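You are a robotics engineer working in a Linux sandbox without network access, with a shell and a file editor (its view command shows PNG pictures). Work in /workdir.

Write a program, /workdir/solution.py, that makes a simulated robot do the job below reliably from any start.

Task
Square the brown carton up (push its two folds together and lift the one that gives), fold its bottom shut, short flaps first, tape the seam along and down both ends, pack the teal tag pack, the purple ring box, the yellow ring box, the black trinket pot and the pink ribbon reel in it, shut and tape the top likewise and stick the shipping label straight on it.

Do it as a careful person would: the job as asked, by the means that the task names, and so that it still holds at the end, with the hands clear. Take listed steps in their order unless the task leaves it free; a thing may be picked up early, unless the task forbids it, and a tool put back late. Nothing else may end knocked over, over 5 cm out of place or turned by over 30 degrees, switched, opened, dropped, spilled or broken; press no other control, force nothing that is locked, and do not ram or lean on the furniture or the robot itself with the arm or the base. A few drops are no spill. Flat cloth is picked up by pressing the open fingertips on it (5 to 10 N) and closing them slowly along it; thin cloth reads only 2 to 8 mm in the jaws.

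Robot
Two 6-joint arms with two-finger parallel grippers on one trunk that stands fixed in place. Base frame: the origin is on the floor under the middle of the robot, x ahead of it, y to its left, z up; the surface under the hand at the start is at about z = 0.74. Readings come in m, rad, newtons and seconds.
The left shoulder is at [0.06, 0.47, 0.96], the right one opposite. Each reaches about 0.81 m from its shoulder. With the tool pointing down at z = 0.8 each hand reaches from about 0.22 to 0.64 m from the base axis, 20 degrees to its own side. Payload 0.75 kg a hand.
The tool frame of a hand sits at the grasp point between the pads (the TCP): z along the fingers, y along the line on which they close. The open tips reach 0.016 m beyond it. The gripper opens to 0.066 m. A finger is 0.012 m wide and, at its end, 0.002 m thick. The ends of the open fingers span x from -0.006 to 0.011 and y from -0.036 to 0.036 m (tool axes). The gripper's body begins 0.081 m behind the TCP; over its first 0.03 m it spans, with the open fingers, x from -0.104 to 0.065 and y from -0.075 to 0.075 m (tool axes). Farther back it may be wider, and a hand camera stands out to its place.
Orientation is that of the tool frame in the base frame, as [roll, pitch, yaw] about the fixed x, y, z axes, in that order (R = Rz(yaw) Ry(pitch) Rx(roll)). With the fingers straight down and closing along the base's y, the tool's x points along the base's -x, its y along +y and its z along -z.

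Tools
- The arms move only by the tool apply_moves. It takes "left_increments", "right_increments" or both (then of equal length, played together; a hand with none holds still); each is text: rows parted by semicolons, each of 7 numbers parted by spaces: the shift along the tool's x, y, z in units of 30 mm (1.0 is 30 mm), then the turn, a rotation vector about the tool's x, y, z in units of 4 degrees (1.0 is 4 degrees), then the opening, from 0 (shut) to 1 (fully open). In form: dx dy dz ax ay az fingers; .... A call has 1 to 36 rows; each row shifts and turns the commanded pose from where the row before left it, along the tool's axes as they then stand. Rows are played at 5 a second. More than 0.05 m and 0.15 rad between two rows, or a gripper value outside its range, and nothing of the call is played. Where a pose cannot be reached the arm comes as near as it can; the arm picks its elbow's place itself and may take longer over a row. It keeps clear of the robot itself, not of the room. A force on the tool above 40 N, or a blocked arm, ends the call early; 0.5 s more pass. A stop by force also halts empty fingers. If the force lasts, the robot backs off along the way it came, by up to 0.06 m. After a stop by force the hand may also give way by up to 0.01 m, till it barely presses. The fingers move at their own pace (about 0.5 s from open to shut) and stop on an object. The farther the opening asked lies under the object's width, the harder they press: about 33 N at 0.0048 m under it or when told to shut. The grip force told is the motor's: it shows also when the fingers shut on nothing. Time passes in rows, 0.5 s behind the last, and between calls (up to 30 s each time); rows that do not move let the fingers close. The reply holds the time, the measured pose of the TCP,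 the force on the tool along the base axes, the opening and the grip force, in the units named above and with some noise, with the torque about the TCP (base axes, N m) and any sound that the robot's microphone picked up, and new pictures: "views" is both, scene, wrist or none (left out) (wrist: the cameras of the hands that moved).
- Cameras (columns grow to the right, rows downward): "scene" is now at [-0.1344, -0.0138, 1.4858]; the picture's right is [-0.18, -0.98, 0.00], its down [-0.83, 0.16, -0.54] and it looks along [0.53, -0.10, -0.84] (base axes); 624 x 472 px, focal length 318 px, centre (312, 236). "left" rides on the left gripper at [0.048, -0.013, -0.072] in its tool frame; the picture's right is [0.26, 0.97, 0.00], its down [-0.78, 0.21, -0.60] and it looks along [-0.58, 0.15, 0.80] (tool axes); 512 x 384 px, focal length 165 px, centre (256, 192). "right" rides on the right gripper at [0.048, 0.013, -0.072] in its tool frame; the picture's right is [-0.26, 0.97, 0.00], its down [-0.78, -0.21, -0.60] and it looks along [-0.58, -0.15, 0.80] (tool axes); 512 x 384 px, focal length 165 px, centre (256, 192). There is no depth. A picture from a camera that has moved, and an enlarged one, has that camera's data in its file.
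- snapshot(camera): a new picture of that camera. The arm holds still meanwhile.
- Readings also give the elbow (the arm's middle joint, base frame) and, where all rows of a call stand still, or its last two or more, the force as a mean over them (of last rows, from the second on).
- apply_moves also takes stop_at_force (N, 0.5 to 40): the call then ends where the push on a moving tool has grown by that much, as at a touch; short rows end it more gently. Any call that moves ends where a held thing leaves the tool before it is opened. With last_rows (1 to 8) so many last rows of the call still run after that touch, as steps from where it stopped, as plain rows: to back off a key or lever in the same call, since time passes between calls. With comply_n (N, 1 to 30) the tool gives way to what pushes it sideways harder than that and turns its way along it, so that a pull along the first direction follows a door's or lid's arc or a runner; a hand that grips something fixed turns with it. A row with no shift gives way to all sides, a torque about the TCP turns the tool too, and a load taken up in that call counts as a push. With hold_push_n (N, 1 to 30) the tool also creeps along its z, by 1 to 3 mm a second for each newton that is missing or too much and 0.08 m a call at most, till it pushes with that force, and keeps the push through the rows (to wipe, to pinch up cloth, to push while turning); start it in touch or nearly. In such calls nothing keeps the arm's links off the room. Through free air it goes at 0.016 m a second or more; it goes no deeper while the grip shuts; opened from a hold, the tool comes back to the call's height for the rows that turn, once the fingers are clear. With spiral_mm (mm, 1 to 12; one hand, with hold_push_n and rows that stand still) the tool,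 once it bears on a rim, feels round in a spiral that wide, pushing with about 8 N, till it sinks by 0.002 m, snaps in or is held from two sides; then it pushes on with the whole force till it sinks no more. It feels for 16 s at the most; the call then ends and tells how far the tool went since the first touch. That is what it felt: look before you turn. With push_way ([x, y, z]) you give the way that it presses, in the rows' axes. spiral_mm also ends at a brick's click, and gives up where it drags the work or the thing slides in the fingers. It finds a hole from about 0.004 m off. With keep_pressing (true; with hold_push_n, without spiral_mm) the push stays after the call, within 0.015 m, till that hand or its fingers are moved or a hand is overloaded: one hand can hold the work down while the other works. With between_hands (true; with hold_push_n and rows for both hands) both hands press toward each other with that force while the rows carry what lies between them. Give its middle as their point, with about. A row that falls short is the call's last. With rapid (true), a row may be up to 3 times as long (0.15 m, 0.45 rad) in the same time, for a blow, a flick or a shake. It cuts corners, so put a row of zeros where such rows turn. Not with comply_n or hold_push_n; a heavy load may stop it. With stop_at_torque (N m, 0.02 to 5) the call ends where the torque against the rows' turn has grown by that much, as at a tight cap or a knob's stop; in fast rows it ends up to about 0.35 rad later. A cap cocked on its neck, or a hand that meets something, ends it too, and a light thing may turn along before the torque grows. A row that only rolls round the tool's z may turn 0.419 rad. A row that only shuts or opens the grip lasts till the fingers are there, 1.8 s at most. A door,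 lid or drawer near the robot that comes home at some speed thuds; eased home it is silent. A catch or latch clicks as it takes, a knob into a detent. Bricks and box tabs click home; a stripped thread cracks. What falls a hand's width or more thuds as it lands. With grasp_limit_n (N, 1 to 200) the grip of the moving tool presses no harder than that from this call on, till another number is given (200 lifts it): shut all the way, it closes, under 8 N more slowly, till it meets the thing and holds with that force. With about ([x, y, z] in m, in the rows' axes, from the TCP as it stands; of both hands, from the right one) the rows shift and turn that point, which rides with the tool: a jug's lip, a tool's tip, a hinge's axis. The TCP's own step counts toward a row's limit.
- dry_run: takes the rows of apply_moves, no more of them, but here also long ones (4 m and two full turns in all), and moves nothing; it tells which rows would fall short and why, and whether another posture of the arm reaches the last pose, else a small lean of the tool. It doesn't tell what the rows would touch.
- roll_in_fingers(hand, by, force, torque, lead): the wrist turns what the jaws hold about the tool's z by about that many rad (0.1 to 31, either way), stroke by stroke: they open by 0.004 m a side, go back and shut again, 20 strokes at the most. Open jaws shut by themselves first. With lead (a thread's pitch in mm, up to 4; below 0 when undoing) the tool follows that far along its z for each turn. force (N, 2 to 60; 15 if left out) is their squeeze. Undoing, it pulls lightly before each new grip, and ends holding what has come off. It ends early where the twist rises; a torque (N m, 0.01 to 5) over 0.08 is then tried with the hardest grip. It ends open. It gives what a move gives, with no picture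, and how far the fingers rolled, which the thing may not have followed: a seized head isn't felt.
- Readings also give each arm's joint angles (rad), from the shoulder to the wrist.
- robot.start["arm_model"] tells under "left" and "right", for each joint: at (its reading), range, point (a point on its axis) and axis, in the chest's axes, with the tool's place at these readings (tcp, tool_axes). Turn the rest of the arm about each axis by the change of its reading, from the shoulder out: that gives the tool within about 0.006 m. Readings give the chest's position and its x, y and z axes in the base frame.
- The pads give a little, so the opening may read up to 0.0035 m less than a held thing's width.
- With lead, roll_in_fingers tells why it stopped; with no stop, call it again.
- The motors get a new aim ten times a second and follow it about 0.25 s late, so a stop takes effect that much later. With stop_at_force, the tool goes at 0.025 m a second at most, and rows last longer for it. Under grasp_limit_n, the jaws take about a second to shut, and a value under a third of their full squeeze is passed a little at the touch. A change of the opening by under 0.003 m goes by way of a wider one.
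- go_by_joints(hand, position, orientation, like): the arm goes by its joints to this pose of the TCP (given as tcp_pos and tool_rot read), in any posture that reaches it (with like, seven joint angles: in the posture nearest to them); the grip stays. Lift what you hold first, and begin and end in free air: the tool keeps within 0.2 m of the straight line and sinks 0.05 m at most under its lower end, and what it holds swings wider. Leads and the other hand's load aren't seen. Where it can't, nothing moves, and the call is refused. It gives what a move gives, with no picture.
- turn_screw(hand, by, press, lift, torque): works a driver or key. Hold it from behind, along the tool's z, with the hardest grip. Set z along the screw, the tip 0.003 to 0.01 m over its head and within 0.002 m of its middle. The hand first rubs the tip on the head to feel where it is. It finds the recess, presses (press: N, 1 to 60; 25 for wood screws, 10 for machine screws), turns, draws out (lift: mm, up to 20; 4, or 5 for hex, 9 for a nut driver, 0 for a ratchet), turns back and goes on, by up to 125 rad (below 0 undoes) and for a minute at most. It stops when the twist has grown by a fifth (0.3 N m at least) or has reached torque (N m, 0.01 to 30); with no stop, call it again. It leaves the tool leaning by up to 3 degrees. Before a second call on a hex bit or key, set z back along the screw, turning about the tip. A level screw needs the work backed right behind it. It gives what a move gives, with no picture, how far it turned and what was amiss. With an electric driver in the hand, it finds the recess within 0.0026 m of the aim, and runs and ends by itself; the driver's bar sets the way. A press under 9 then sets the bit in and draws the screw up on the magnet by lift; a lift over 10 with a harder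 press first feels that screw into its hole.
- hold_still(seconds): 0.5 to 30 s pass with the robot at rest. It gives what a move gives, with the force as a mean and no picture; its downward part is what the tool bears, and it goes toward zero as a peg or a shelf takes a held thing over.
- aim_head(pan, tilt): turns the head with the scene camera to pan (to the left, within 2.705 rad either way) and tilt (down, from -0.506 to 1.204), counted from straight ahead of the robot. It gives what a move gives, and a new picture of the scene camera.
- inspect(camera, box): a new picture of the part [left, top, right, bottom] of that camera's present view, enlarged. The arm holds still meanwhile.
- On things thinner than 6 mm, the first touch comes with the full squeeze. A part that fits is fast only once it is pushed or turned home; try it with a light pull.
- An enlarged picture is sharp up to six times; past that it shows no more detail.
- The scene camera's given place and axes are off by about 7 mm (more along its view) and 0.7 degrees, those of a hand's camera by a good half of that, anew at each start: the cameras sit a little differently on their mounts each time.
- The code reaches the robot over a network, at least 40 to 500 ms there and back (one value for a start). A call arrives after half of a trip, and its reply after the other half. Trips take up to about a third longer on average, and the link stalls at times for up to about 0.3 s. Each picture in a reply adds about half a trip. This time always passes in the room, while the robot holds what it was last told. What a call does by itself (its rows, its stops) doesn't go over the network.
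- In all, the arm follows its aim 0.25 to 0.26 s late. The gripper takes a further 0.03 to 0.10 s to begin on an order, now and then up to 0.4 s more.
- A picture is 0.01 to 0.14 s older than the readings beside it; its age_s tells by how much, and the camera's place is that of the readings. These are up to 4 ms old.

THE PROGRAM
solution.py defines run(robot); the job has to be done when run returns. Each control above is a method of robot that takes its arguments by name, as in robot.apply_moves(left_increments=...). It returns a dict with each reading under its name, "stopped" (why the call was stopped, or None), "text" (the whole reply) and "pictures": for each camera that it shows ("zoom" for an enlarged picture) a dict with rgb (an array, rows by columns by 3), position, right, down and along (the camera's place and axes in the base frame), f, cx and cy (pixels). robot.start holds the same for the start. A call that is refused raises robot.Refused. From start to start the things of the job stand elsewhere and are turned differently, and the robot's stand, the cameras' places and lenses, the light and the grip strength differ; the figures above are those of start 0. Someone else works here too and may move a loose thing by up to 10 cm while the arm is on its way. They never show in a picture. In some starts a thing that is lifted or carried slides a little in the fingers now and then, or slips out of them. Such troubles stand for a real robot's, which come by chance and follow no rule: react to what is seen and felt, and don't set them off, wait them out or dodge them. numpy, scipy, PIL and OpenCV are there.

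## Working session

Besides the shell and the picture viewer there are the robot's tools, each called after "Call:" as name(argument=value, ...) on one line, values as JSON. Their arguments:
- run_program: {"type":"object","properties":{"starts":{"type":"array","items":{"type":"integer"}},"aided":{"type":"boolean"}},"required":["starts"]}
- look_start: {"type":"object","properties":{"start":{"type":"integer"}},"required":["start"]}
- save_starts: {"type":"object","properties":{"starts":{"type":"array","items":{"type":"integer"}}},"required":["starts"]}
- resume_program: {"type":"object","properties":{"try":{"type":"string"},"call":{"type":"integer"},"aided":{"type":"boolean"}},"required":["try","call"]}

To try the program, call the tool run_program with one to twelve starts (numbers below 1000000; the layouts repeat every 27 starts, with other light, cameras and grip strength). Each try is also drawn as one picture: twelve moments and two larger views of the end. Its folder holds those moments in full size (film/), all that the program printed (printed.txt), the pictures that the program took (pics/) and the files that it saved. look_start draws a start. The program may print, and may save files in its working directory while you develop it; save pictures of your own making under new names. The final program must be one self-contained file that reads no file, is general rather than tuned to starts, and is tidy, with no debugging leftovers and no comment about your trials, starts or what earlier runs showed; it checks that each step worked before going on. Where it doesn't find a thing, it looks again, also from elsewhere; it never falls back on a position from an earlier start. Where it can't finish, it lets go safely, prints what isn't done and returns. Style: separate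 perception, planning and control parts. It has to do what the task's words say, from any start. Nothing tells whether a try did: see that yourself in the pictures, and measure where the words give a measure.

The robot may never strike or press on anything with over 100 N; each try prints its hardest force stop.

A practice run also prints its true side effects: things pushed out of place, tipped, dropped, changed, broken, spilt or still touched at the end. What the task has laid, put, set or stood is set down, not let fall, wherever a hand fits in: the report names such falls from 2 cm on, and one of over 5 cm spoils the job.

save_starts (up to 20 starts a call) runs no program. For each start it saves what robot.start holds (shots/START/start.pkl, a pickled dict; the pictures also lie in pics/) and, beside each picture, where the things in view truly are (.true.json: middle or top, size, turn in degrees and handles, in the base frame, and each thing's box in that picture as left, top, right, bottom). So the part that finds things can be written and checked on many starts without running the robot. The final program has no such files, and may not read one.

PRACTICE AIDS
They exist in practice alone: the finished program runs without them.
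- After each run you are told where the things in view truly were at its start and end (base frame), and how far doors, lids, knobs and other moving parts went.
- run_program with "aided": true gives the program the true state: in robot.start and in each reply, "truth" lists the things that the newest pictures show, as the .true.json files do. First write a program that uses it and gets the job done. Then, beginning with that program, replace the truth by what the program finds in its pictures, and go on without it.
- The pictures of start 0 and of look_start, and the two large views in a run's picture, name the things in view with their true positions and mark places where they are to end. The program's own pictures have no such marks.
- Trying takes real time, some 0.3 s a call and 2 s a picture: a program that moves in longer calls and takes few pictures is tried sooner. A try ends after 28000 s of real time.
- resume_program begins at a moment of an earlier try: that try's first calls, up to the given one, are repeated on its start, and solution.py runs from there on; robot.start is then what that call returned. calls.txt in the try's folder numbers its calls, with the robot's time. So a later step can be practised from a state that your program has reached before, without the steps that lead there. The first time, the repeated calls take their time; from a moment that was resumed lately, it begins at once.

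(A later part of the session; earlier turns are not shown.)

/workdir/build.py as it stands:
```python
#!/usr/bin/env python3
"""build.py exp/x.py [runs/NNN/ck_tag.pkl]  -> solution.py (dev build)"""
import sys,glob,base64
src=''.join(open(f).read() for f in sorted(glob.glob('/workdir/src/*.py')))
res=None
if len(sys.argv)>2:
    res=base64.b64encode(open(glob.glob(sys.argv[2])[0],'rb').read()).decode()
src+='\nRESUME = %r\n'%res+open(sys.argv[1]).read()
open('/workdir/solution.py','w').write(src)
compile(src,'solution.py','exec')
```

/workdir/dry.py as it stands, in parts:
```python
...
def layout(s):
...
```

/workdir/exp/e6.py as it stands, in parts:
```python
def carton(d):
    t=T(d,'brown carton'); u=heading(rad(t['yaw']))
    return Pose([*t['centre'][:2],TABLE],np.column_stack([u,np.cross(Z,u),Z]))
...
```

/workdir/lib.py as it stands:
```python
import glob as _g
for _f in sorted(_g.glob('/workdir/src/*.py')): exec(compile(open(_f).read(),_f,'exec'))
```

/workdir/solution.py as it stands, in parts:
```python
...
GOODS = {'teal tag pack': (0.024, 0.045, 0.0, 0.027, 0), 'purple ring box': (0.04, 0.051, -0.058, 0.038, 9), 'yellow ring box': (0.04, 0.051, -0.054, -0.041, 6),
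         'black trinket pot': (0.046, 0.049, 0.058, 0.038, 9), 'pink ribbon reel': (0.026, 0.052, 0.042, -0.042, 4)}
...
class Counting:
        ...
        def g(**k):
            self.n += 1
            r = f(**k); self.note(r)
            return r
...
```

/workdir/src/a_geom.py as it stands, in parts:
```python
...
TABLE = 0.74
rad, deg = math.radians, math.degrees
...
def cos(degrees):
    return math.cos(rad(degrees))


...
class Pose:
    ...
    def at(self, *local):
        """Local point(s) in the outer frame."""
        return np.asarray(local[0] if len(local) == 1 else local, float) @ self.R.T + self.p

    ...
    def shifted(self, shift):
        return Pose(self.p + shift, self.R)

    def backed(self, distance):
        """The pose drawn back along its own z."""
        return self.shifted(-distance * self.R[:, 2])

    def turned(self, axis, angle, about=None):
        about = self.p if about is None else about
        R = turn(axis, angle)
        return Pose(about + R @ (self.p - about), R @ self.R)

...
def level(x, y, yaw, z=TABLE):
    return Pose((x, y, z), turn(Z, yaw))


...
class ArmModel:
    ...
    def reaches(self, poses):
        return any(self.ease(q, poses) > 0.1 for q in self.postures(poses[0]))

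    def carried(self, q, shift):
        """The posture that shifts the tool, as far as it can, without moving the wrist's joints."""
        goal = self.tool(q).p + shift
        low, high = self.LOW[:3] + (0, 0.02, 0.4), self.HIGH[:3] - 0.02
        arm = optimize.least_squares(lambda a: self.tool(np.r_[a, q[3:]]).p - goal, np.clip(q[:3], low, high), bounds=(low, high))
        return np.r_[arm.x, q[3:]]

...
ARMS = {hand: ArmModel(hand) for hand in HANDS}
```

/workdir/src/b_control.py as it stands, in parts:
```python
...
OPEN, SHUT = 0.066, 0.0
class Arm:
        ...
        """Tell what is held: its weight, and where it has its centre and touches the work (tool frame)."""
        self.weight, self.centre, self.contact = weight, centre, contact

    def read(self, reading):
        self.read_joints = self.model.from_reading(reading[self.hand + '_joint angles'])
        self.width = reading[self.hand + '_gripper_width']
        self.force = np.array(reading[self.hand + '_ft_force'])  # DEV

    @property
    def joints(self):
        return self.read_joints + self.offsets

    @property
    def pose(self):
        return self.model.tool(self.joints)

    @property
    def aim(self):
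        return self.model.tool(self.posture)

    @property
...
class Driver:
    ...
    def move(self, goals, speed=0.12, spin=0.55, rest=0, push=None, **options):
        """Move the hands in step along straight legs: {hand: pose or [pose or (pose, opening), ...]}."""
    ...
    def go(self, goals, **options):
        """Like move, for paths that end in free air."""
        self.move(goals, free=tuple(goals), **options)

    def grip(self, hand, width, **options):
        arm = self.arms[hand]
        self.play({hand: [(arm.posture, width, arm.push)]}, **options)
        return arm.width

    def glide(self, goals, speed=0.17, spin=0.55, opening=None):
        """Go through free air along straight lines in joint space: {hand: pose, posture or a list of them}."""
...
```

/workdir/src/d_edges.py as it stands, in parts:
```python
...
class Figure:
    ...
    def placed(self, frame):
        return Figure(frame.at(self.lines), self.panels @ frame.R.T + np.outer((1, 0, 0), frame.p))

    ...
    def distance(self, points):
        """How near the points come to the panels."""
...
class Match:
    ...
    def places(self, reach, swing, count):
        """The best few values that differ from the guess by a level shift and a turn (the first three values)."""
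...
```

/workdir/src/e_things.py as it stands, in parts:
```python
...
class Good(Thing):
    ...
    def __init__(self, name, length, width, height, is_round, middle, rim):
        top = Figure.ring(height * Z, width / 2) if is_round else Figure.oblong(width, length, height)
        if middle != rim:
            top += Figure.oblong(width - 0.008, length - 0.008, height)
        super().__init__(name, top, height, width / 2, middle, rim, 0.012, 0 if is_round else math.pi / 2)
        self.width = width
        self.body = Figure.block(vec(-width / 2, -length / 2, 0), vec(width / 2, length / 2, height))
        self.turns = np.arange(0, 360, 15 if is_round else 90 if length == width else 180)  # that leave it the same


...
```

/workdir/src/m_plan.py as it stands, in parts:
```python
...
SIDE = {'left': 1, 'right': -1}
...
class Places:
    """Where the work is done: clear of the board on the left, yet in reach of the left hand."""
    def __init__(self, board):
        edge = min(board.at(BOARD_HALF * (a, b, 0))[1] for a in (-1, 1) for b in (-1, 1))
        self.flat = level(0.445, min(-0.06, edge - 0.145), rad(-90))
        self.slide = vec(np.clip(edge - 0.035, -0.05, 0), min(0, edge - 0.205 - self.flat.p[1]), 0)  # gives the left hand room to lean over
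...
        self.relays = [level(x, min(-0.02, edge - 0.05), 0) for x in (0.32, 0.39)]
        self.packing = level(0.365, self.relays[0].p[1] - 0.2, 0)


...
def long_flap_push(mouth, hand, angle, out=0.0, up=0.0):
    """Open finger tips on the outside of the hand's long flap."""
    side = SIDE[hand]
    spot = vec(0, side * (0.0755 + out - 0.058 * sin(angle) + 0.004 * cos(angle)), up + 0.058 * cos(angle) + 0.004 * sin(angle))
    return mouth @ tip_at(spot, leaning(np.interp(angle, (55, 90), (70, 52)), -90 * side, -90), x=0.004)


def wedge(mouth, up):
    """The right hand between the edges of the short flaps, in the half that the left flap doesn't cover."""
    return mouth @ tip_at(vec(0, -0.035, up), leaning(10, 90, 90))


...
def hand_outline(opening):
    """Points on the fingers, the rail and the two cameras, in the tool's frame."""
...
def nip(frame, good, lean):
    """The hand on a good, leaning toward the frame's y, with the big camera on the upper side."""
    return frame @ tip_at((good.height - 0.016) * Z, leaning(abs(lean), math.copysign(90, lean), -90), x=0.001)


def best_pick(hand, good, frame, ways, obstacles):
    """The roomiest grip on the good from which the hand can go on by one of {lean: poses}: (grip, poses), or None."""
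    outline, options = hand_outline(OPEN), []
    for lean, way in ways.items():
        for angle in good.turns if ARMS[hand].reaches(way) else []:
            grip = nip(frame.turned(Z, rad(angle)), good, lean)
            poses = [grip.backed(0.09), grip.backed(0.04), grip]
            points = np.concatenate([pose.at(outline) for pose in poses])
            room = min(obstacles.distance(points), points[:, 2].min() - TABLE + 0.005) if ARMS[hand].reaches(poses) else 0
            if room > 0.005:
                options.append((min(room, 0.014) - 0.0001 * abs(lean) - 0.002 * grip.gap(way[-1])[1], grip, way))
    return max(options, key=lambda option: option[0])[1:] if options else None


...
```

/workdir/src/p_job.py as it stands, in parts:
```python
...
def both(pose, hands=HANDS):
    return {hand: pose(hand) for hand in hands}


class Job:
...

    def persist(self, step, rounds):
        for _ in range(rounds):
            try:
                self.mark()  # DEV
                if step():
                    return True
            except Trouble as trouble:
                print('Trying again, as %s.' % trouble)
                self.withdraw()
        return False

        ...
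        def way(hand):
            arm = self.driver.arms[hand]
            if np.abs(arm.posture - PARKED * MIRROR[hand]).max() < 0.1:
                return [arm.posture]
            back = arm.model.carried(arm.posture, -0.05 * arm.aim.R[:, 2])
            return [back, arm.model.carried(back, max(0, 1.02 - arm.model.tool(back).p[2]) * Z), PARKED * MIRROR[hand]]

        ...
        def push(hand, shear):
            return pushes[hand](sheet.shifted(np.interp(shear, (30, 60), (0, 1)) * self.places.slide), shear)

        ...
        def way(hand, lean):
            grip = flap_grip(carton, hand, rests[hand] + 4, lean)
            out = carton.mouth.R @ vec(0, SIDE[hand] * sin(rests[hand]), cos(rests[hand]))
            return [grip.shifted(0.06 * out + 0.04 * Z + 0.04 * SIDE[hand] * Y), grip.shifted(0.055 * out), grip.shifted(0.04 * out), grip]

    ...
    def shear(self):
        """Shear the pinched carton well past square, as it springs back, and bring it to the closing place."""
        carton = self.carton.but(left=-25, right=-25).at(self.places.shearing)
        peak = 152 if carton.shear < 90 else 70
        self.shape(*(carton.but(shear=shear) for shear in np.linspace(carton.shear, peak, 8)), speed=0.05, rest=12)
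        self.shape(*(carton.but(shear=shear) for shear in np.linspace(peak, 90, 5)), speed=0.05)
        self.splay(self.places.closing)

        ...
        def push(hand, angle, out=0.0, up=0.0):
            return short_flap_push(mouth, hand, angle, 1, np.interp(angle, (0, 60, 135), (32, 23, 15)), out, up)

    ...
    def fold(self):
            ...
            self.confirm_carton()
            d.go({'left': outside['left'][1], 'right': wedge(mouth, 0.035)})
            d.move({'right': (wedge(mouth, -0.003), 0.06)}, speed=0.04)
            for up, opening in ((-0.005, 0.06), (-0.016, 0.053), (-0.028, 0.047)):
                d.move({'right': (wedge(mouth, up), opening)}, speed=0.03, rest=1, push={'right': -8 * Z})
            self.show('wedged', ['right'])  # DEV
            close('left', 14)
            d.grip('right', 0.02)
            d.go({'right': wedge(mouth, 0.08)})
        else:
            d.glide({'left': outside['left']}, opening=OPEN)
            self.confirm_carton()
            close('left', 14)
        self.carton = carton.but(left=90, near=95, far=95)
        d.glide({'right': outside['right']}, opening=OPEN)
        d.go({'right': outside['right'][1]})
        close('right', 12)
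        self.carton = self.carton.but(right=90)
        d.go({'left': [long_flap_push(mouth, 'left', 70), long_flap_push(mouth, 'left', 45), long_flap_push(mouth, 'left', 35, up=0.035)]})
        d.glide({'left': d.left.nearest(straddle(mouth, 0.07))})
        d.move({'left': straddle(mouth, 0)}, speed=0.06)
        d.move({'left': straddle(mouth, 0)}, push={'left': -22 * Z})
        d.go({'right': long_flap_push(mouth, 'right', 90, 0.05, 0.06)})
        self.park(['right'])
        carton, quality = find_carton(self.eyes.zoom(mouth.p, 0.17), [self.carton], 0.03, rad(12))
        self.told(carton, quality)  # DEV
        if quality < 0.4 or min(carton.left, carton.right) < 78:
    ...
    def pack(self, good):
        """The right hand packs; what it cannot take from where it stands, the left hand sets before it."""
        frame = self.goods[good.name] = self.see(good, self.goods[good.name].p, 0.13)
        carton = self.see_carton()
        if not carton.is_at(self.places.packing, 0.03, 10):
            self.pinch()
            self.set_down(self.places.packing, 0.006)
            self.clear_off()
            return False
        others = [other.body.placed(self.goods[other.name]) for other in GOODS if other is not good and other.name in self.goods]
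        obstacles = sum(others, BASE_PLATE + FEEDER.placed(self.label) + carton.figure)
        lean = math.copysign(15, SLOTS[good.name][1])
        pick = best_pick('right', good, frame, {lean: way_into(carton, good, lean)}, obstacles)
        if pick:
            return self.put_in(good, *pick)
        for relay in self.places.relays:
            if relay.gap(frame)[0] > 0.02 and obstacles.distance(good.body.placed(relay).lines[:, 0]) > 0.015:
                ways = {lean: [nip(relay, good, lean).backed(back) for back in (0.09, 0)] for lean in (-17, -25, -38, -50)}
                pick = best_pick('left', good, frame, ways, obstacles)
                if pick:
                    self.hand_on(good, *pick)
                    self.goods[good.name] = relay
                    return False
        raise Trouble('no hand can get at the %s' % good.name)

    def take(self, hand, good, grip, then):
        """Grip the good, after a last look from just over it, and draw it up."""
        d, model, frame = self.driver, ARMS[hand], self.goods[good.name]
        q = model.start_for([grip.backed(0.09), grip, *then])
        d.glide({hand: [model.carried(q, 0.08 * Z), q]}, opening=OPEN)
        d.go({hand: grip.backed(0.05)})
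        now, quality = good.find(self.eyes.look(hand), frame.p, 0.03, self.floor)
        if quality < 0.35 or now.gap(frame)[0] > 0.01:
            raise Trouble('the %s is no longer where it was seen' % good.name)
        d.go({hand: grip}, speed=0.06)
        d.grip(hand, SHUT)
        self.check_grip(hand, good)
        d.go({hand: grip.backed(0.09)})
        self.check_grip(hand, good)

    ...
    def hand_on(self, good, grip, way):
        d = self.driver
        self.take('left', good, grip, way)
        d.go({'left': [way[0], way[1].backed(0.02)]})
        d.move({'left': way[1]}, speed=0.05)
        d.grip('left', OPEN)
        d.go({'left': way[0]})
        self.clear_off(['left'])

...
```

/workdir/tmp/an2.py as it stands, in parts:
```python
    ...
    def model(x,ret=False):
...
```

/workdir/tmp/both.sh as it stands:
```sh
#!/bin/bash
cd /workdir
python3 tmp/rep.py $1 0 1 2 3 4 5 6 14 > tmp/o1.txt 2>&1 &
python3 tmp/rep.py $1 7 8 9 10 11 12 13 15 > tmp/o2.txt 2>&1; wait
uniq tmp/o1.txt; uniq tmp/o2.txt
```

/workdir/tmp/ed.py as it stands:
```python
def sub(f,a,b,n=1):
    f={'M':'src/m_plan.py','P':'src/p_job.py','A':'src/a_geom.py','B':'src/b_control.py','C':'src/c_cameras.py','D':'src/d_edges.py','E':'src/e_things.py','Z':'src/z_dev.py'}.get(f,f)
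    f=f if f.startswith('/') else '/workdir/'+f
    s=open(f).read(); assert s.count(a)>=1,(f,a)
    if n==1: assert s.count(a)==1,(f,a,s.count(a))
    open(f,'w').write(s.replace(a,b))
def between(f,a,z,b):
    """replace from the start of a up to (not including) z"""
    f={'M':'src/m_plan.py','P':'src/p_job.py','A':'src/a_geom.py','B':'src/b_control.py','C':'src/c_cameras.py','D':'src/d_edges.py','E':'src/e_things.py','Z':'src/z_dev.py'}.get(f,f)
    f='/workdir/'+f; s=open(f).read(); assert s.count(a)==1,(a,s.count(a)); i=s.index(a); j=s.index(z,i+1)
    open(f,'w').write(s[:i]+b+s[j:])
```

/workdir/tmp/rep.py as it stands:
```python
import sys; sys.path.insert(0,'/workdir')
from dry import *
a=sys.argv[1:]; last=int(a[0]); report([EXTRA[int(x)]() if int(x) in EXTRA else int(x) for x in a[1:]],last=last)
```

```bash
cd /workdir; cat exp/e45.py | head -120; grep -n "flap\|relay" runs/064_start7/printed.txt | head -20; head -60 runs/064_start7/printed.txt
```

```text
def run(robot):
    d,eyes,st=begin(robot)
    def say(tag): print(tag,angs(),d.left.force.round(),d.right.force.round(),[LAST['brown carton inside'][k] for k in ('top','yaw')],*[l[:80] for l in d.reading['text'].split('\n') if 'hear' in l])
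    S=upbox(eyes)
    d.left.opening=d.right.opening=0
    d.glide({h:shortpose(S,h,-0.022,0.12,crease=0.091) for h in HANDS})
    d.go({h:shortpose(S,h,-0.022,0.055,crease=0.091,tau=24) for h in HANDS}); say('in')
    def arc(*angles,**k): d.move({h:[outarc(S,h,a) for a in angles] for h in HANDS},speed=0.08,**k)
    arc(0,20,40,60,75,rest=5); say('out'); arc(55,35,15)
    d.go({h:shortpose(S,h,0.0,0.13,crease=0.091,tau=24) for h in HANDS}); say('rest')
    S=upbox(eyes); r=0.046
    def Lp(sp): return S@held(90,1,sp,r,0,-0.04,c=0.094)
    def Rp(sp): return S@held(90,-1,sp,r,0,c=0.094)
    Pn={'left':Lp,'right':Rp}; P0={h:Pose(f(4).p,f(28).R) for h,f in Pn.items()}
    d.left.opening=d.right.opening=0.05
    d.glide({h:P.shifted(0.065*Z+0.02*(1 if h=='left' else -1)*Y) for h,P in P0.items()})
    d.go({h:P.shifted(0.04*Z) for h,P in P0.items()}); d.go(P0,speed=0.06); say('P0')
    d.move({h:[(Pose(f(s).p,P0[h].R),o) for s,o in ((10,0.03),(17,0.015),(23,0.006),(25,0))] for h,f in Pn.items()},rest=2); show(d,'grip')
    d.move({h:f(45) for h,f in Pn.items()})
    S=S.shifted(0.075*Z)
    d.move({h:f(45) for h,f in Pn.items()},speed=0.08); say('moved')
    d.move({'left':[Lp(a) for a in (65,85,106)],'right':[Rp(a) for a in (65,85,102)]},rest=12); say('splay')
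    d.move({'left':[Lp(74),Lp(54)],'right':[Rp(78),Rp(58)]}); S=Pose((0.365,-0.22,TABLE+0.03)); d.move({'left':Lp(56),'right':Rp(56)}); S=S.shifted(-0.029*Z); d.move({'left':[Lp(54),(Lp(54),0.04)],'right':[Rp(58),(Rp(58),0.04)]},speed=0.06,rest=2); say('open')
    d.go({h:P.shifted(-0.06*P.R[:,2]) for h,P in (('left',Lp(54)),('right',Rp(58)))}); say('up')
    d.glide({h:[d.arms[h].aim.shifted(0.06*Z),PARKED*MIRROR[h]] for h in HANDS})
    eyes.zoom(vec(0.4,-0.05,0.78),0.3)
    checkpoint(d,eyes,'open',G=st['G'])
    relay=Pose((0.32,-0.02,TABLE))
    for name,(h,w,x,y,tilt) in GOODS.items():
        eyes.look('scene'); t=T(name)
        c=vec(*t['centre'][:2],TABLE+0.008); yaw=rad(t['yaw'])
        opts=[Pose(c,turn(Z,yaw+k*math.pi/2)) for k in ((0,2) if 'tag' in name else range(4))]
        if 'tag' in name and t['size'][0]>t['size'][1]: opts=[o.turned(Z,math.pi/2) for o in opts]
        F=max(opts,key=lambda o:-o.R[:,1]@unit(c-ARMS['left'].shoulder))
        P=nip(F,h,-25); Q=nip(relay,h,-25)
        d.left.opening=0.066
        d.glide({'left':[ARMS['left'].start_for([P.shifted(z*Z),P.toward(Q,0.5),Q]) for z in (0.12,0.05)]}); d.go({'left':P.shifted(0.03*Z)}); d.go({'left':P},speed=0.06); print(d.grip('left',0))
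        d.move({'left':[P.shifted(0.07*Z),Q.shifted(0.08*Z)]}); d.go({'left':Q.shifted(0.02*Z)}); d.move({'left':Q},speed=0.05); d.grip('left',0.066)
        d.go({'left':[Q.shifted(0.06*Z)]}); park(d,['left'])
        S=upbox(eyes); t=T(name); F=Pose((*t['centre'][:2],TABLE)); ln=15*np.sign(y)
        P=nip(F,h,ln); slot=S@Pose((x,y,0.008+0.003+0.025*math.sin(rad(tilt))),turn(Y,-np.sign(x)*rad(tilt))); Q=nip(slot,h,ln)
        d.right.opening=0.066
        hi=P.turned(X,rad(10)-rad(ln)).shifted(0.18*Z); d.glide({'right':[hi,P.shifted(0.06*Z)]}); d.go({'right':P.shifted(0.03*Z)}); d.go({'right':P},speed=0.06); w=d.grip('right',0); print(w)
        def above(z): return Q.shifted(z*Z-z*vec(0.2*np.sign(x),0.08*np.sign(y),0))
        d.go({'right':[P.shifted(0.05*Z),hi,above(0.18),above(0.06)]}); d.move({'right':[above(0.03),Q]},speed=0.05); show(d,'set',['right'])
        d.grip('right',w+0.009); d.go({'right':[above(0.05),above(0.17)]}); t=T(name); print(t and (S.local(t['centre']).round(3),t['yaw'],t.get('tilt'))); say(name)
    park(d); eyes.zoom(S.at(0,0,0.05),0.15)
    checkpoint(d,eyes,'packed',G=st['G'])
upbox [[0.367, -0.113, 0.74], [0.367, -0.113, 0.74], [0.367, -0.112, 0.74]] -1
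in lw=88 rw=88 btf=1 lbf=90 rbf=90 [ 1. -2. -0.] [1. 1. 1.] [[0.364, -0.113, 0.748], -1.0]
out ltf=-53 rtf=-65 lw=88 rw=88 lbf=90 rbf=90 btf=1 [4. 2. 6.] [-7. -2.  3.] [[0.367, -0.11, 0.748], 1.0]
rest ltf=-26 rtf=-33 btf=1 rw=88 lw=88 bw=92 rbf=90 [-0.  1. -2.] [ 1. -0. -3.] [[0.364, -0.111, 0.748], 0.0]
upbox [[0.367, -0.111, 0.74], [0.367, -0.111, 0.74], [0.367, -0.111, 0.74], [0.367, -0.111, 0.74]] 0
P0 btf=1 bw=92 ltf=-26 lw=88 bbf=90 fbf=90 rtf=-33 [ 0. -1.  1.] [1. 0. 2.] [[0.364, -0.111, 0.748], 0.0]
[grip] #398 l [ 0.325 -0.016  0.874] e[-2. -1. -2.] F[ 0. -4.  0.] w3.3 | r [ 0.368 -0.207  0.876] e[1. 0. 1.] F[ 3.  4. -0.] w3.2 btf=-22 ftf=-22 bw=92 ltf=-26 bbf=90 lw=88 fbf=90 lbf=90 ([0.365, -0.111, 0.748], 1.0) 
moved btf=-42 ftf=-41 bw=92 ltf=-26 bbf=90 fbf=90 lw=88 lbf=90 [-0. -3. -3.] [-0.  2. -4.] [[0.362, -0.11, 0.822], 0.0]
splay btf=-99 ftf=-104 bw=92 bbf=90 fbf=90 lw=88 lbf=90 ltf=-26 [-2.  7.  2.] [-2. -6.  2.] [[0.368, -0.11, 0.824], 1.0]
open btf=-55 ftf=-54 bw=92 bbf=90 ltf=-26 fbf=90 lw=88 lbf=90 rw=88 [-2.  4.  2.] [ 0. -1.  2.] [[0.362, -0.219, 0.779], 0.0]
up btf=-55 ftf=-54 bw=92 ltf=-26 bbf=90 fbf=90 lw=88 rtf=-33 lbf=90 [ 4. -4. -1.] [-1. -0. -3.] [[0.362, -0.219, 0.779], 0.0]
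CHECKPOINT open call 415 t 514.2
0.0433
upbox [[0.366, -0.219, 0.74], [0.367, -0.219, 0.74], [0.367, -0.22, 0.74]] 0
0.0429
[set] #449 r [ 0.365 -0.196  0.772] e[-1. -0. -3.] F[ 1. -0.  1.] w42.9 fbf=90 bbf=90 rbf=90 lbf=90 bw=92 rw=88 ftf=-60 lw=88 ([0.364, -0.22, 0.748], 1.0) 
(array([0.   , 0.023, 0.016]), -89.0, 0)
teal tag pack ftf=-60 btf=-55 ltf=-26 rtf=-33 bw=92 rw=88 lw=88 fbf=90 [0. 0. 1.] [ 1. -0. -2.] [[0.364, -0.22, 0.748], 1.0]
0.0475
upbox [[0.366, -0.22, 0.74], [0.368, -0.22, 0.74], [0.367, -0.221, 0.74], [0.367, -0.22, 0.74]] 1
0.0475
[set] #487 r [ 0.313 -0.187  0.794] e[-2. -0. -1.] F[1. 2. 1.] w47.5 lbf=90 fbf=90 lw=88 bbf=90 ftf=-60 ltf=-26 bw=92 rbf=90 ([0.364, -0.22, 0.748], 1.0) 
(array([-0.057,  0.034,  0.027]), -179.0, 0)
purple ring box ftf=-60 ltf=-26 btf=-55 rtf=-33 lw=88 bw=92 rw=88 fbf=90 [ 0. -0.  1.] [-0.  0. -3.] [[0.364, -0.22, 0.748], 1.0]
0.0482
upbox [[0.366, -0.22, 0.74], [0.368, -0.22, 0.74], [0.367, -0.221, 0.74], [0.367, -0.219, 0.74]] 1
0.0
[set] #525 r [ 0.318 -0.258  0.793] e[-0.  0. -0.] F[1. 0. 1.] w0.0 bw=92 lbf=90 bbf=90 lw=88 fbf=90 btf=-55 ltf=-26 rbf=90 ([0.364, -0.22, 0.748], 1.0) 
(array([-0.003,  0.124,  0.02 ]), -180.0, 0)
yellow ring box btf=-55 ltf=-26 ftf=-60 rtf=-33 bw=92 lw=88 rw=88 bbf=90 [ 1.  0. -1.] [ 0. -0. -2.] [[0.364, -0.22, 0.748], 1.0]
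0.0467
upbox [[0.366, -0.22, 0.74], [0.368, -0.22, 0.74], [0.367, -0.221, 0.74], [0.367, -0.219, 0.74]] 1
0.0474
[set] #563 r [ 0.417 -0.183  0.799] e[-0.  1. -1.] F[-4. -3.  0.] w47.4 rbf=90 rw=88 fbf=90 ftf=-60 rtf=-33 bbf=90 bw=92 lbf=90 ([0.364, -0.22, 0.748], 1.0) 
(array([0.06 , 0.039, 0.03 ]), 178.0, 0)
black trinket pot ftf=-60 rtf=-33 btf=-55 ltf=-26 rw=88 bw=92 lw=88 fbf=90 [1. 0. 1.] [-1. -1. -3.] [[0.364, -0.22, 0.748], 1.0]
0.0505
upbox [[0.366, -0.22, 0.74], [0.368, -0.22, 0.74], [0.367, -0.221, 0.74], [0.367, -0.219, 0.74]] 1
0.0506
[set] #601 r [ 0.41  -0.257  0.779] e[2. 1. 0.] F[-1. -2.  1.] w50.6 bbf=90 rbf=90 bw=92 rw=88 fbf=90 btf=-55 rtf=-33 lbf=90 ([0.364, -0.22, 0.748], 1.0) 
(array([ 0.047, -0.04 ,  0.021]), -178.0, 0)
pink ribbon reel btf=-55 rtf=-33 ltf=-26 ftf=-60 bw=92 rw=88 lw=88 bbf=90 [0. 1. 1.] [ 0. -0. -2.] [[0.364, -0.22, 0.748], 1.0]
CHECKPOINT packed call 608 t 776.2
```

```bash
cd /workdir; python3 - <<'E'
import sys; sys.path.insert(0,'tmp')
from ed import *
sub('M',"self.relays[0].p[1] - 0.2, 0)","self.relays[0].p[1] - 0.237, 0)")
sub('M','''def best_pick(''','''def over(grip, distance):
    """Where the hand comes from for a grip: from straight above, or along its fingers if they lean much."""
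    return grip.backed(distance) if grip.R[2, 2] > -cos(20) else grip.shifted(distance * Z)


def best_pick(''')
sub('M',"poses = [grip.backed(0.09), grip.backed(0.04), grip]","poses = [over(grip, distance) for distance in (0.09, 0.06, 0.04, 0.02, 0)]")
sub('P',"[nip(relay, good, lean).backed(back) for back in (0.09, 0)]","[over(nip(relay, good, lean), distance) for distance in (0.09, 0.02, 0)]")
sub('P',"[grip.backed(0.09), grip, *then]","[over(grip, 0.09), grip, *then]")
sub('P',"grip.backed(0.05)})","over(grip, 0.05)})")
sub('P',"d.go({hand: grip.backed(0.09)})","d.go({hand: over(grip, 0.09)})")
sub('P',"""        d.go({'left': [way[0], way[1].backed(0.02)]})
        d.move({'left': way[1]}, speed=0.05)""","""        d.go({'left': way[:2]})
        d.move({'left': way[2]}, speed=0.05)""")
E
time tmp/both.sh 11
```

```text
0 edge 0.012 t 1083
1 edge 0.058 t 1093
2 edge 0.024 t 1125
3 edge -0.005 t 1073
4 edge 0.108 t 1098
5 edge 0.112 t 1094
6 edge 0.062 t 1094
14 edge -0.013 t 1069
bend_flap:lyin r plate 0.009 rail line207 starts [0, 3, 4, 5, 2, 6, 14, 1]
crease_short_flaps:upen l carton 0.011 finger line372 starts [0, 1, 2, 4, 5, 6, 3, 14]
crease_short_flaps:upen r span 0.010  starts [0, 1, 2, 4, 5, 6, 3]
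crease_short_flaps:upen hands 0.004 line375 starts [14, 3, 0, 1, 2, 4, 5, 6]
fold:upen r carton 0.008 finger line409 starts [14, 3, 0, 1, 2, 4, 5, 6]
fold:upen hands 0.002 line414 starts [3, 0, 1, 2, 4, 5, 6, 14]
take_gun:upen r q4 0.106  starts [1, 6, 0]
tape:upen r span 0.001  starts [0, 1, 2, 4, 5, 6, 3, 14]
tape:upen r joint 0.015 [ 23.  49.  18.  49.  85. 120.] starts [0, 1, 2, 4, 5, 6, 3]
put_gun_back:upen r q4 0.106  starts [1, 6, 0]
hand_on/take:upri l goods 0.008 finger line652 starts [0, 5, 1, 6]
crease_short_flaps:upri l carton 0.000 finger line372 starts [1, 4, 5, 6, 0, 2, 14, 3]
crease_short_flaps:upri r carton 0.011 finger line372 starts [14, 3, 0, 1, 4, 5, 6, 2]
crease_short_flaps:upri hands 0.004 line375 starts [14, 3, 0, 1, 2, 4, 5, 6]
fold:upri r carton 0.005 finger line409 starts [14, 3, 0, 1, 2, 4, 5, 6]
fold:upri hands 0.001 line414 starts [14, 3, 0, 1, 2, 4, 5, 6]
take_gun:upri r q4 0.106  starts [1, 6, 0]
tape:upri GUN plate 0.012  starts [14, 0, 1, 2, 3, 4, 5, 6]
put_gun_back:upri r q4 0.106  starts [1, 6, 0]
drag:lyin CARTON card 0.000  starts [1, 3, 6, 5, 4, 2]
hand_on/take:upri l feeder 0.006 finger line652 starts [5, 1]
drag:lyin CARTON gun 0.011  starts [3]
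bend_flap:lyin l joint 0.030 [-55.  65.  51. -25.  18.  31.] starts [14, 3]
squeeze:lyin r gun 0.003 finger line240 starts [3]
squeeze:lyin l goods 0.009 cube line242 starts [14, 6]
drag:lyin l q4 0.192  starts [14]
drag:lyin l goods 0.000 cube line186 starts [14]
stand_up:upen CARTON feeder 0.010  starts [14]
pinch:upen CARTON feeder 0.010  starts [14]
crease_short_flaps:upen l span 0.009  starts [14]
flip:on e l q4 0.194  starts [14]
7 edge 0.112 t 1093
Trying again, as no hand can get at the teal tag pack.
NOT DONE pack the teal tag pack
8 edge 0.109 t 577
9 edge 0.112 t 1093
10 edge 0.036 t 1120
11 edge 0.063 t 1098
12 edge 0.012 t 1081
13 edge 0.012 t 1079
15 edge -0.013 t 1130
bend_flap:lyin r plate 0.009 rail line207 starts [7, 8, 9, 11, 12, 10, 15, 13]
crease_short_flaps:upen l carton 0.011 finger line372 starts [7, 8, 9, 10, 11, 12, 13, 15]
crease_short_flaps:upen r span 0.010  starts [7, 8, 9, 10, 11, 12, 13]
crease_short_flaps:upen hands 0.004 line375 starts [15, 7, 8, 9, 10, 11, 12, 13]
fold:upen r carton 0.008 finger line409 starts [15, 7, 8, 9, 10, 11, 12, 13]
fold:upen hands 0.002 line414 starts [7, 8, 9, 10, 11, 12, 13, 15]
take_gun:upen r q4 0.082  starts [7, 9]
tape:upen r span 0.001  starts [7, 8, 9, 10, 11, 12, 13, 15]
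tape:upen r joint 0.015 [ 23.  49.  18.  49.  85. 120.] starts [7, 8, 9, 10, 11, 12, 13]
put_gun_back:upen r q4 0.082  starts [7, 9]
hand_on/take:upri l goods 0.007 finger line652 starts [11, 12, 13, 9, 7]
crease_short_flaps:upri l carton 0.000 finger line372 starts [7, 9, 10, 11, 12, 13, 15]
crease_short_flaps:upri r carton 0.011 finger line372 starts [15, 7, 9, 10, 11, 12, 13]
crease_short_flaps:upri hands 0.004 line375 starts [15, 7, 9, 10, 11, 12, 13]
fold:upri r carton 0.005 finger line409 starts [15, 7, 9, 10, 11, 12, 13]
fold:upri hands 0.001 line414 starts [15, 7, 9, 10, 11, 12, 13]
take_gun:upri r q4 0.082  starts [7, 9]
tape:upri GUN plate 0.012  starts [7, 9, 10, 11, 12, 13, 15]
put_gun_back:upri r q4 0.082  starts [7, 9]
flip:upri l feeder 0.012 rail line584 starts [10]
squeeze:lyin l goods 0.006 cube line242 starts [11]
drag:lyin l q4 0.198  starts [12]
drag:lyin l goods 0.006 cube line186 starts [15, 12]
drag:lyin CARTON gun 0.000  starts [13, 15]
drag:lyin CARTON card 0.000  starts [15]
bend_flap:lyin l joint 0.032 [-55.  65.  51. -26.  18.  31.] starts [15]
squeeze:lyin r gun 0.003 finger line240 starts [15]
crease_short_flaps:upen l span 0.010  starts [15]
flip:on e l q4 0.195  starts [15]
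real	6m51.767s
user	13m14.710s
sys	0m6.908s
```

```bash
cd /workdir; sed -n '372p;409p;414p' src/p_job.py; cat > tmp/g1.py <<'E'
import sys; sys.path.insert(0,'/workdir')
from dry import *
for s in (8,7,4):
  L=layout(s); pl=Places(L['board']); good=GOODS[0]; frame=L['goods'][good.name]
  print(s,frame.p,deg(frame.yaw),L['label'].p)
  obs={g.name[:4]:g.body.placed(L['goods'][g.name]) for g in GOODS[1:]}; obs['feeder']=FEEDER.placed(L['label'])
  for op in (OPEN,.059):
   for lean in (-8,-17,-25,-38,-50):
    for angle in good.turns:
        grip=nip(frame.turned(Z,rad(angle)),good,lean); poses=[over(grip,k) for k in (.09,.06,.04,.02,0)]
        if not ARMS['left'].reaches(poses): continue
        pts=np.concatenate([p.at(hand_outline(op)) for p in poses])
        print('   ',op,lean,angle,{k:round(o.distance(pts),3) for k,o in obs.items() if o.distance(pts)<.02},round(pts[:,2].min()-TABLE+.005,3))
E
python3 tmp/g1.py | sed 's/np.float64//g'
```

```text
        d.glide(both(lambda hand: push(hand, starts[hand], 0.028, 0.05)), opening=SHUT)
        d.glide({'right': outside['right']}, opening=OPEN)
        d.glide({'left': d.left.nearest(straddle(mouth, 0.07))})
8 [0.486 0.209 0.748] -1.0 [0.59  0.169 0.74 ]
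    0.066 -8 0 {'blac': (0.01), 'feeder': (0.004)} 0.02
    0.066 -8 180 {'blac': (0.015), 'pink': (0.016), 'feeder': (0.004)} 0.02
    0.066 -17 0 {'blac': (0.008), 'feeder': (0.004)} 0.019
    0.066 -17 180 {'pink': (0.014), 'feeder': (0.001)} 0.019
    0.066 -25 0 {'blac': (0.006), 'feeder': (0.005)} 0.018
    0.066 -25 180 {'pink': (0.013), 'feeder': (0.001)} 0.018
    0.066 -38 0 {'blac': (0.0), 'feeder': (0.005)} 0.017
    0.066 -50 0 {'blac': (0.0), 'feeder': (0.007)} 0.016
    0.059 -8 0 {'blac': (0.013), 'feeder': (0.008)} 0.02
    0.059 -8 180 {'blac': (0.018), 'pink': (0.019), 'feeder': (0.006)} 0.02
    0.059 -17 0 {'blac': (0.011), 'feeder': (0.008)} 0.019
    0.059 -17 180 {'pink': (0.017), 'feeder': (0.004)} 0.019
    0.059 -25 0 {'blac': (0.008), 'feeder': (0.008)} 0.018
    0.059 -25 180 {'pink': (0.016), 'feeder': (0.004)} 0.018
    0.059 -38 0 {'blac': (0.004), 'feeder': (0.008)} 0.017
    0.059 -50 0 {'blac': (0.004), 'feeder': (0.009)} 0.016
7 [0.54  0.212 0.748] 0.0 [0.66  0.194 0.74 ]
    0.066 -8 0 {'blac': (0.01), 'feeder': (0.016)} 0.02
    0.066 -8 180 {'blac': (0.015), 'pink': (0.016), 'feeder': (0.017)} 0.02
    0.066 -17 0 {'blac': (0.008), 'feeder': (0.016)} 0.019
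    0.066 -17 180 {'pink': (0.014), 'feeder': (0.016)} 0.019
    0.066 -25 0 {'blac': (0.006), 'feeder': (0.015)} 0.018
    0.066 -38 0 {'blac': (0.001), 'feeder': (0.015)} 0.017
    0.066 -50 0 {'blac': (0.001), 'feeder': (0.017)} 0.016
    0.059 -8 0 {'blac': (0.013), 'feeder': (0.019)} 0.02
    0.059 -8 180 {'blac': (0.018), 'pink': (0.019)} 0.02
    0.059 -17 0 {'blac': (0.011), 'feeder': (0.019)} 0.019
    0.059 -17 180 {'pink': (0.017), 'feeder': (0.02)} 0.019
    0.059 -25 0 {'blac': (0.009), 'feeder': (0.019)} 0.018
    0.059 -38 0 {'blac': (0.004), 'feeder': (0.018)} 0.017
    0.059 -50 0 {'blac': (0.004)} 0.016
4 [0.496 0.209 0.748] -1.0 [0.644 0.182 0.74 ]
    0.066 -8 0 {'blac': (0.01)} 0.02
    0.066 -8 180 {'blac': (0.015), 'pink': (0.016)} 0.02
    0.066 -17 0 {'blac': (0.008)} 0.019
    0.066 -17 180 {'pink': (0.014)} 0.019
    0.066 -25 0 {'blac': (0.006)} 0.018
    0.066 -25 180 {'pink': (0.013)} 0.018
    0.066 -38 0 {'blac': (0.0)} 0.017
    0.066 -50 0 {'blac': (0.0)} 0.016
    0.059 -8 0 {'blac': (0.013)} 0.02
    0.059 -8 180 {'blac': (0.017), 'pink': (0.019)} 0.02
    0.059 -17 0 {'blac': (0.011)} 0.019
    0.059 -17 180 {'pink': (0.017)} 0.019
    0.059 -25 0 {'blac': (0.008)} 0.018
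    0.059 -25 180 {'pink': (0.016)} 0.018
    0.059 -38 0 {'blac': (0.004)} 0.017
    0.059 -50 0 {'blac': (0.004)} 0.016
```

```bash
cd /workdir; python3 - <<'E'
import sys; sys.path.insert(0,'tmp')
from ed import *
sub('E',"        self.width = width\n","        self.width, self.opening = width, min(OPEN, width + 0.014)\n")
sub('M',"outline, options = hand_outline(OPEN), []","outline, options = hand_outline(good.opening), []")
sub('M',"if room > 0.005:","if room > 0.003:")
sub('P',"d.glide({hand: [model.carried(q, 0.08 * Z), q]}, opening=OPEN)","d.glide({hand: [model.carried(q, 0.08 * Z), q]}, opening=good.opening)")
sub('P',"long_flap_push(mouth, 'left', 35, up=0.035)]})","long_flap_push(mouth, 'left', 35, up=0.035),\n                       long_flap_push(mouth, 'left', 35, up=0.035).shifted(-0.07 * X)]})")
sub('P',"        d.glide(both(lambda hand: push(hand, starts[hand], 0.028, 0.05)), opening=SHUT)\n","        d.glide(both(lambda hand: [push(hand, starts[hand], 0.028, 0.05).shifted(back * (Z + SIDE[hand] * Y)) for back in (0.05, 0)]), opening=SHUT)\n")
sub('M',"""        self.closing = level(0.385, min(-0.10, edge - 0.097), 0)
        self.shearing = self.closing.shifted(0.025 * X)
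""","""        self.closing = {stance: level(x, min(-0.10, edge - 0.097), 0) for stance, x in (('upended', 0.365), ('on end', 0.375), ('upright', 0.385))}
        self.shearing = self.closing['upended'].shifted(0.045 * X)
""")
sub('P',"self.places.closing","self.closing",n=0)
sub('P',"d, goal = self.driver, goal.at(self.closing)","d, goal = self.driver, goal.at(self.places.closing[goal.stance])")
sub('P',"    def persist(self","""    @property
    def closing(self):
        return self.places.closing[self.carton.stance]

    def persist(self""")
E
time (python3 tmp/rep.py 11 8 > tmp/o1.txt & python3 tmp/rep.py 11 3; wait; cat tmp/o1.txt)
```

```text
3 edge -0.005 t 1075
drag:lyin CARTON card 0.000  starts [3]
drag:lyin CARTON gun 0.011  starts [3]
bend_flap:lyin l joint 0.061 [-54.  64.  54. -29.  17.  36.] starts [3]
bend_flap:lyin r plate 0.009 rail line211 starts [3]
squeeze:lyin r gun 0.003 finger line244 starts [3]
shear/splay:upen l q4 0.181  starts [3]
crease_short_flaps:upen hands 0.004 line379 starts [3]
fold:upen r carton 0.008 finger line413 starts [3]
crease_short_flaps:upri hands 0.004 line379 starts [3]
fold:upri r carton 0.005 finger line413 starts [3]
tape:upri GUN plate 0.012  starts [3]
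8 edge 0.109 t 1099
bend_flap:lyin r plate 0.009 rail line211 starts [8]
shear/splay:upen l q4 0.182  starts [8]
crease_short_flaps:upen hands 0.004 line379 starts [8]
fold:upen r carton 0.008 finger line413 starts [8]
hand_on/take:upri l feeder 0.008 finger line657 starts [8]
hand_on/take:upri l goods 0.011 finger line657 starts [8]
crease_short_flaps:upri hands 0.004 line379 starts [8]
fold:upri r carton 0.005 finger line413 starts [8]
tape:upri GUN plate 0.012  starts [8]
real	0m51.693s
user	1m40.285s
sys	0m0.523s
```

```bash
cd /workdir; python3 - <<'E'
import sys; sys.path.insert(0,'tmp')
from ed import *
sub('P',"d.go({'right': wedge(mouth, 0.08)})","d.go({'right': wedge(mouth, 0.1)})")
E
for n in 1 2 3 4 5 6 7 8 9 10 11 12; do printf "def run(robot):\n    carry_on(begin(robot), $n)\n" > exp/to$n.py; done; ./build.py exp/to2.py
```

```text
(no output)
```

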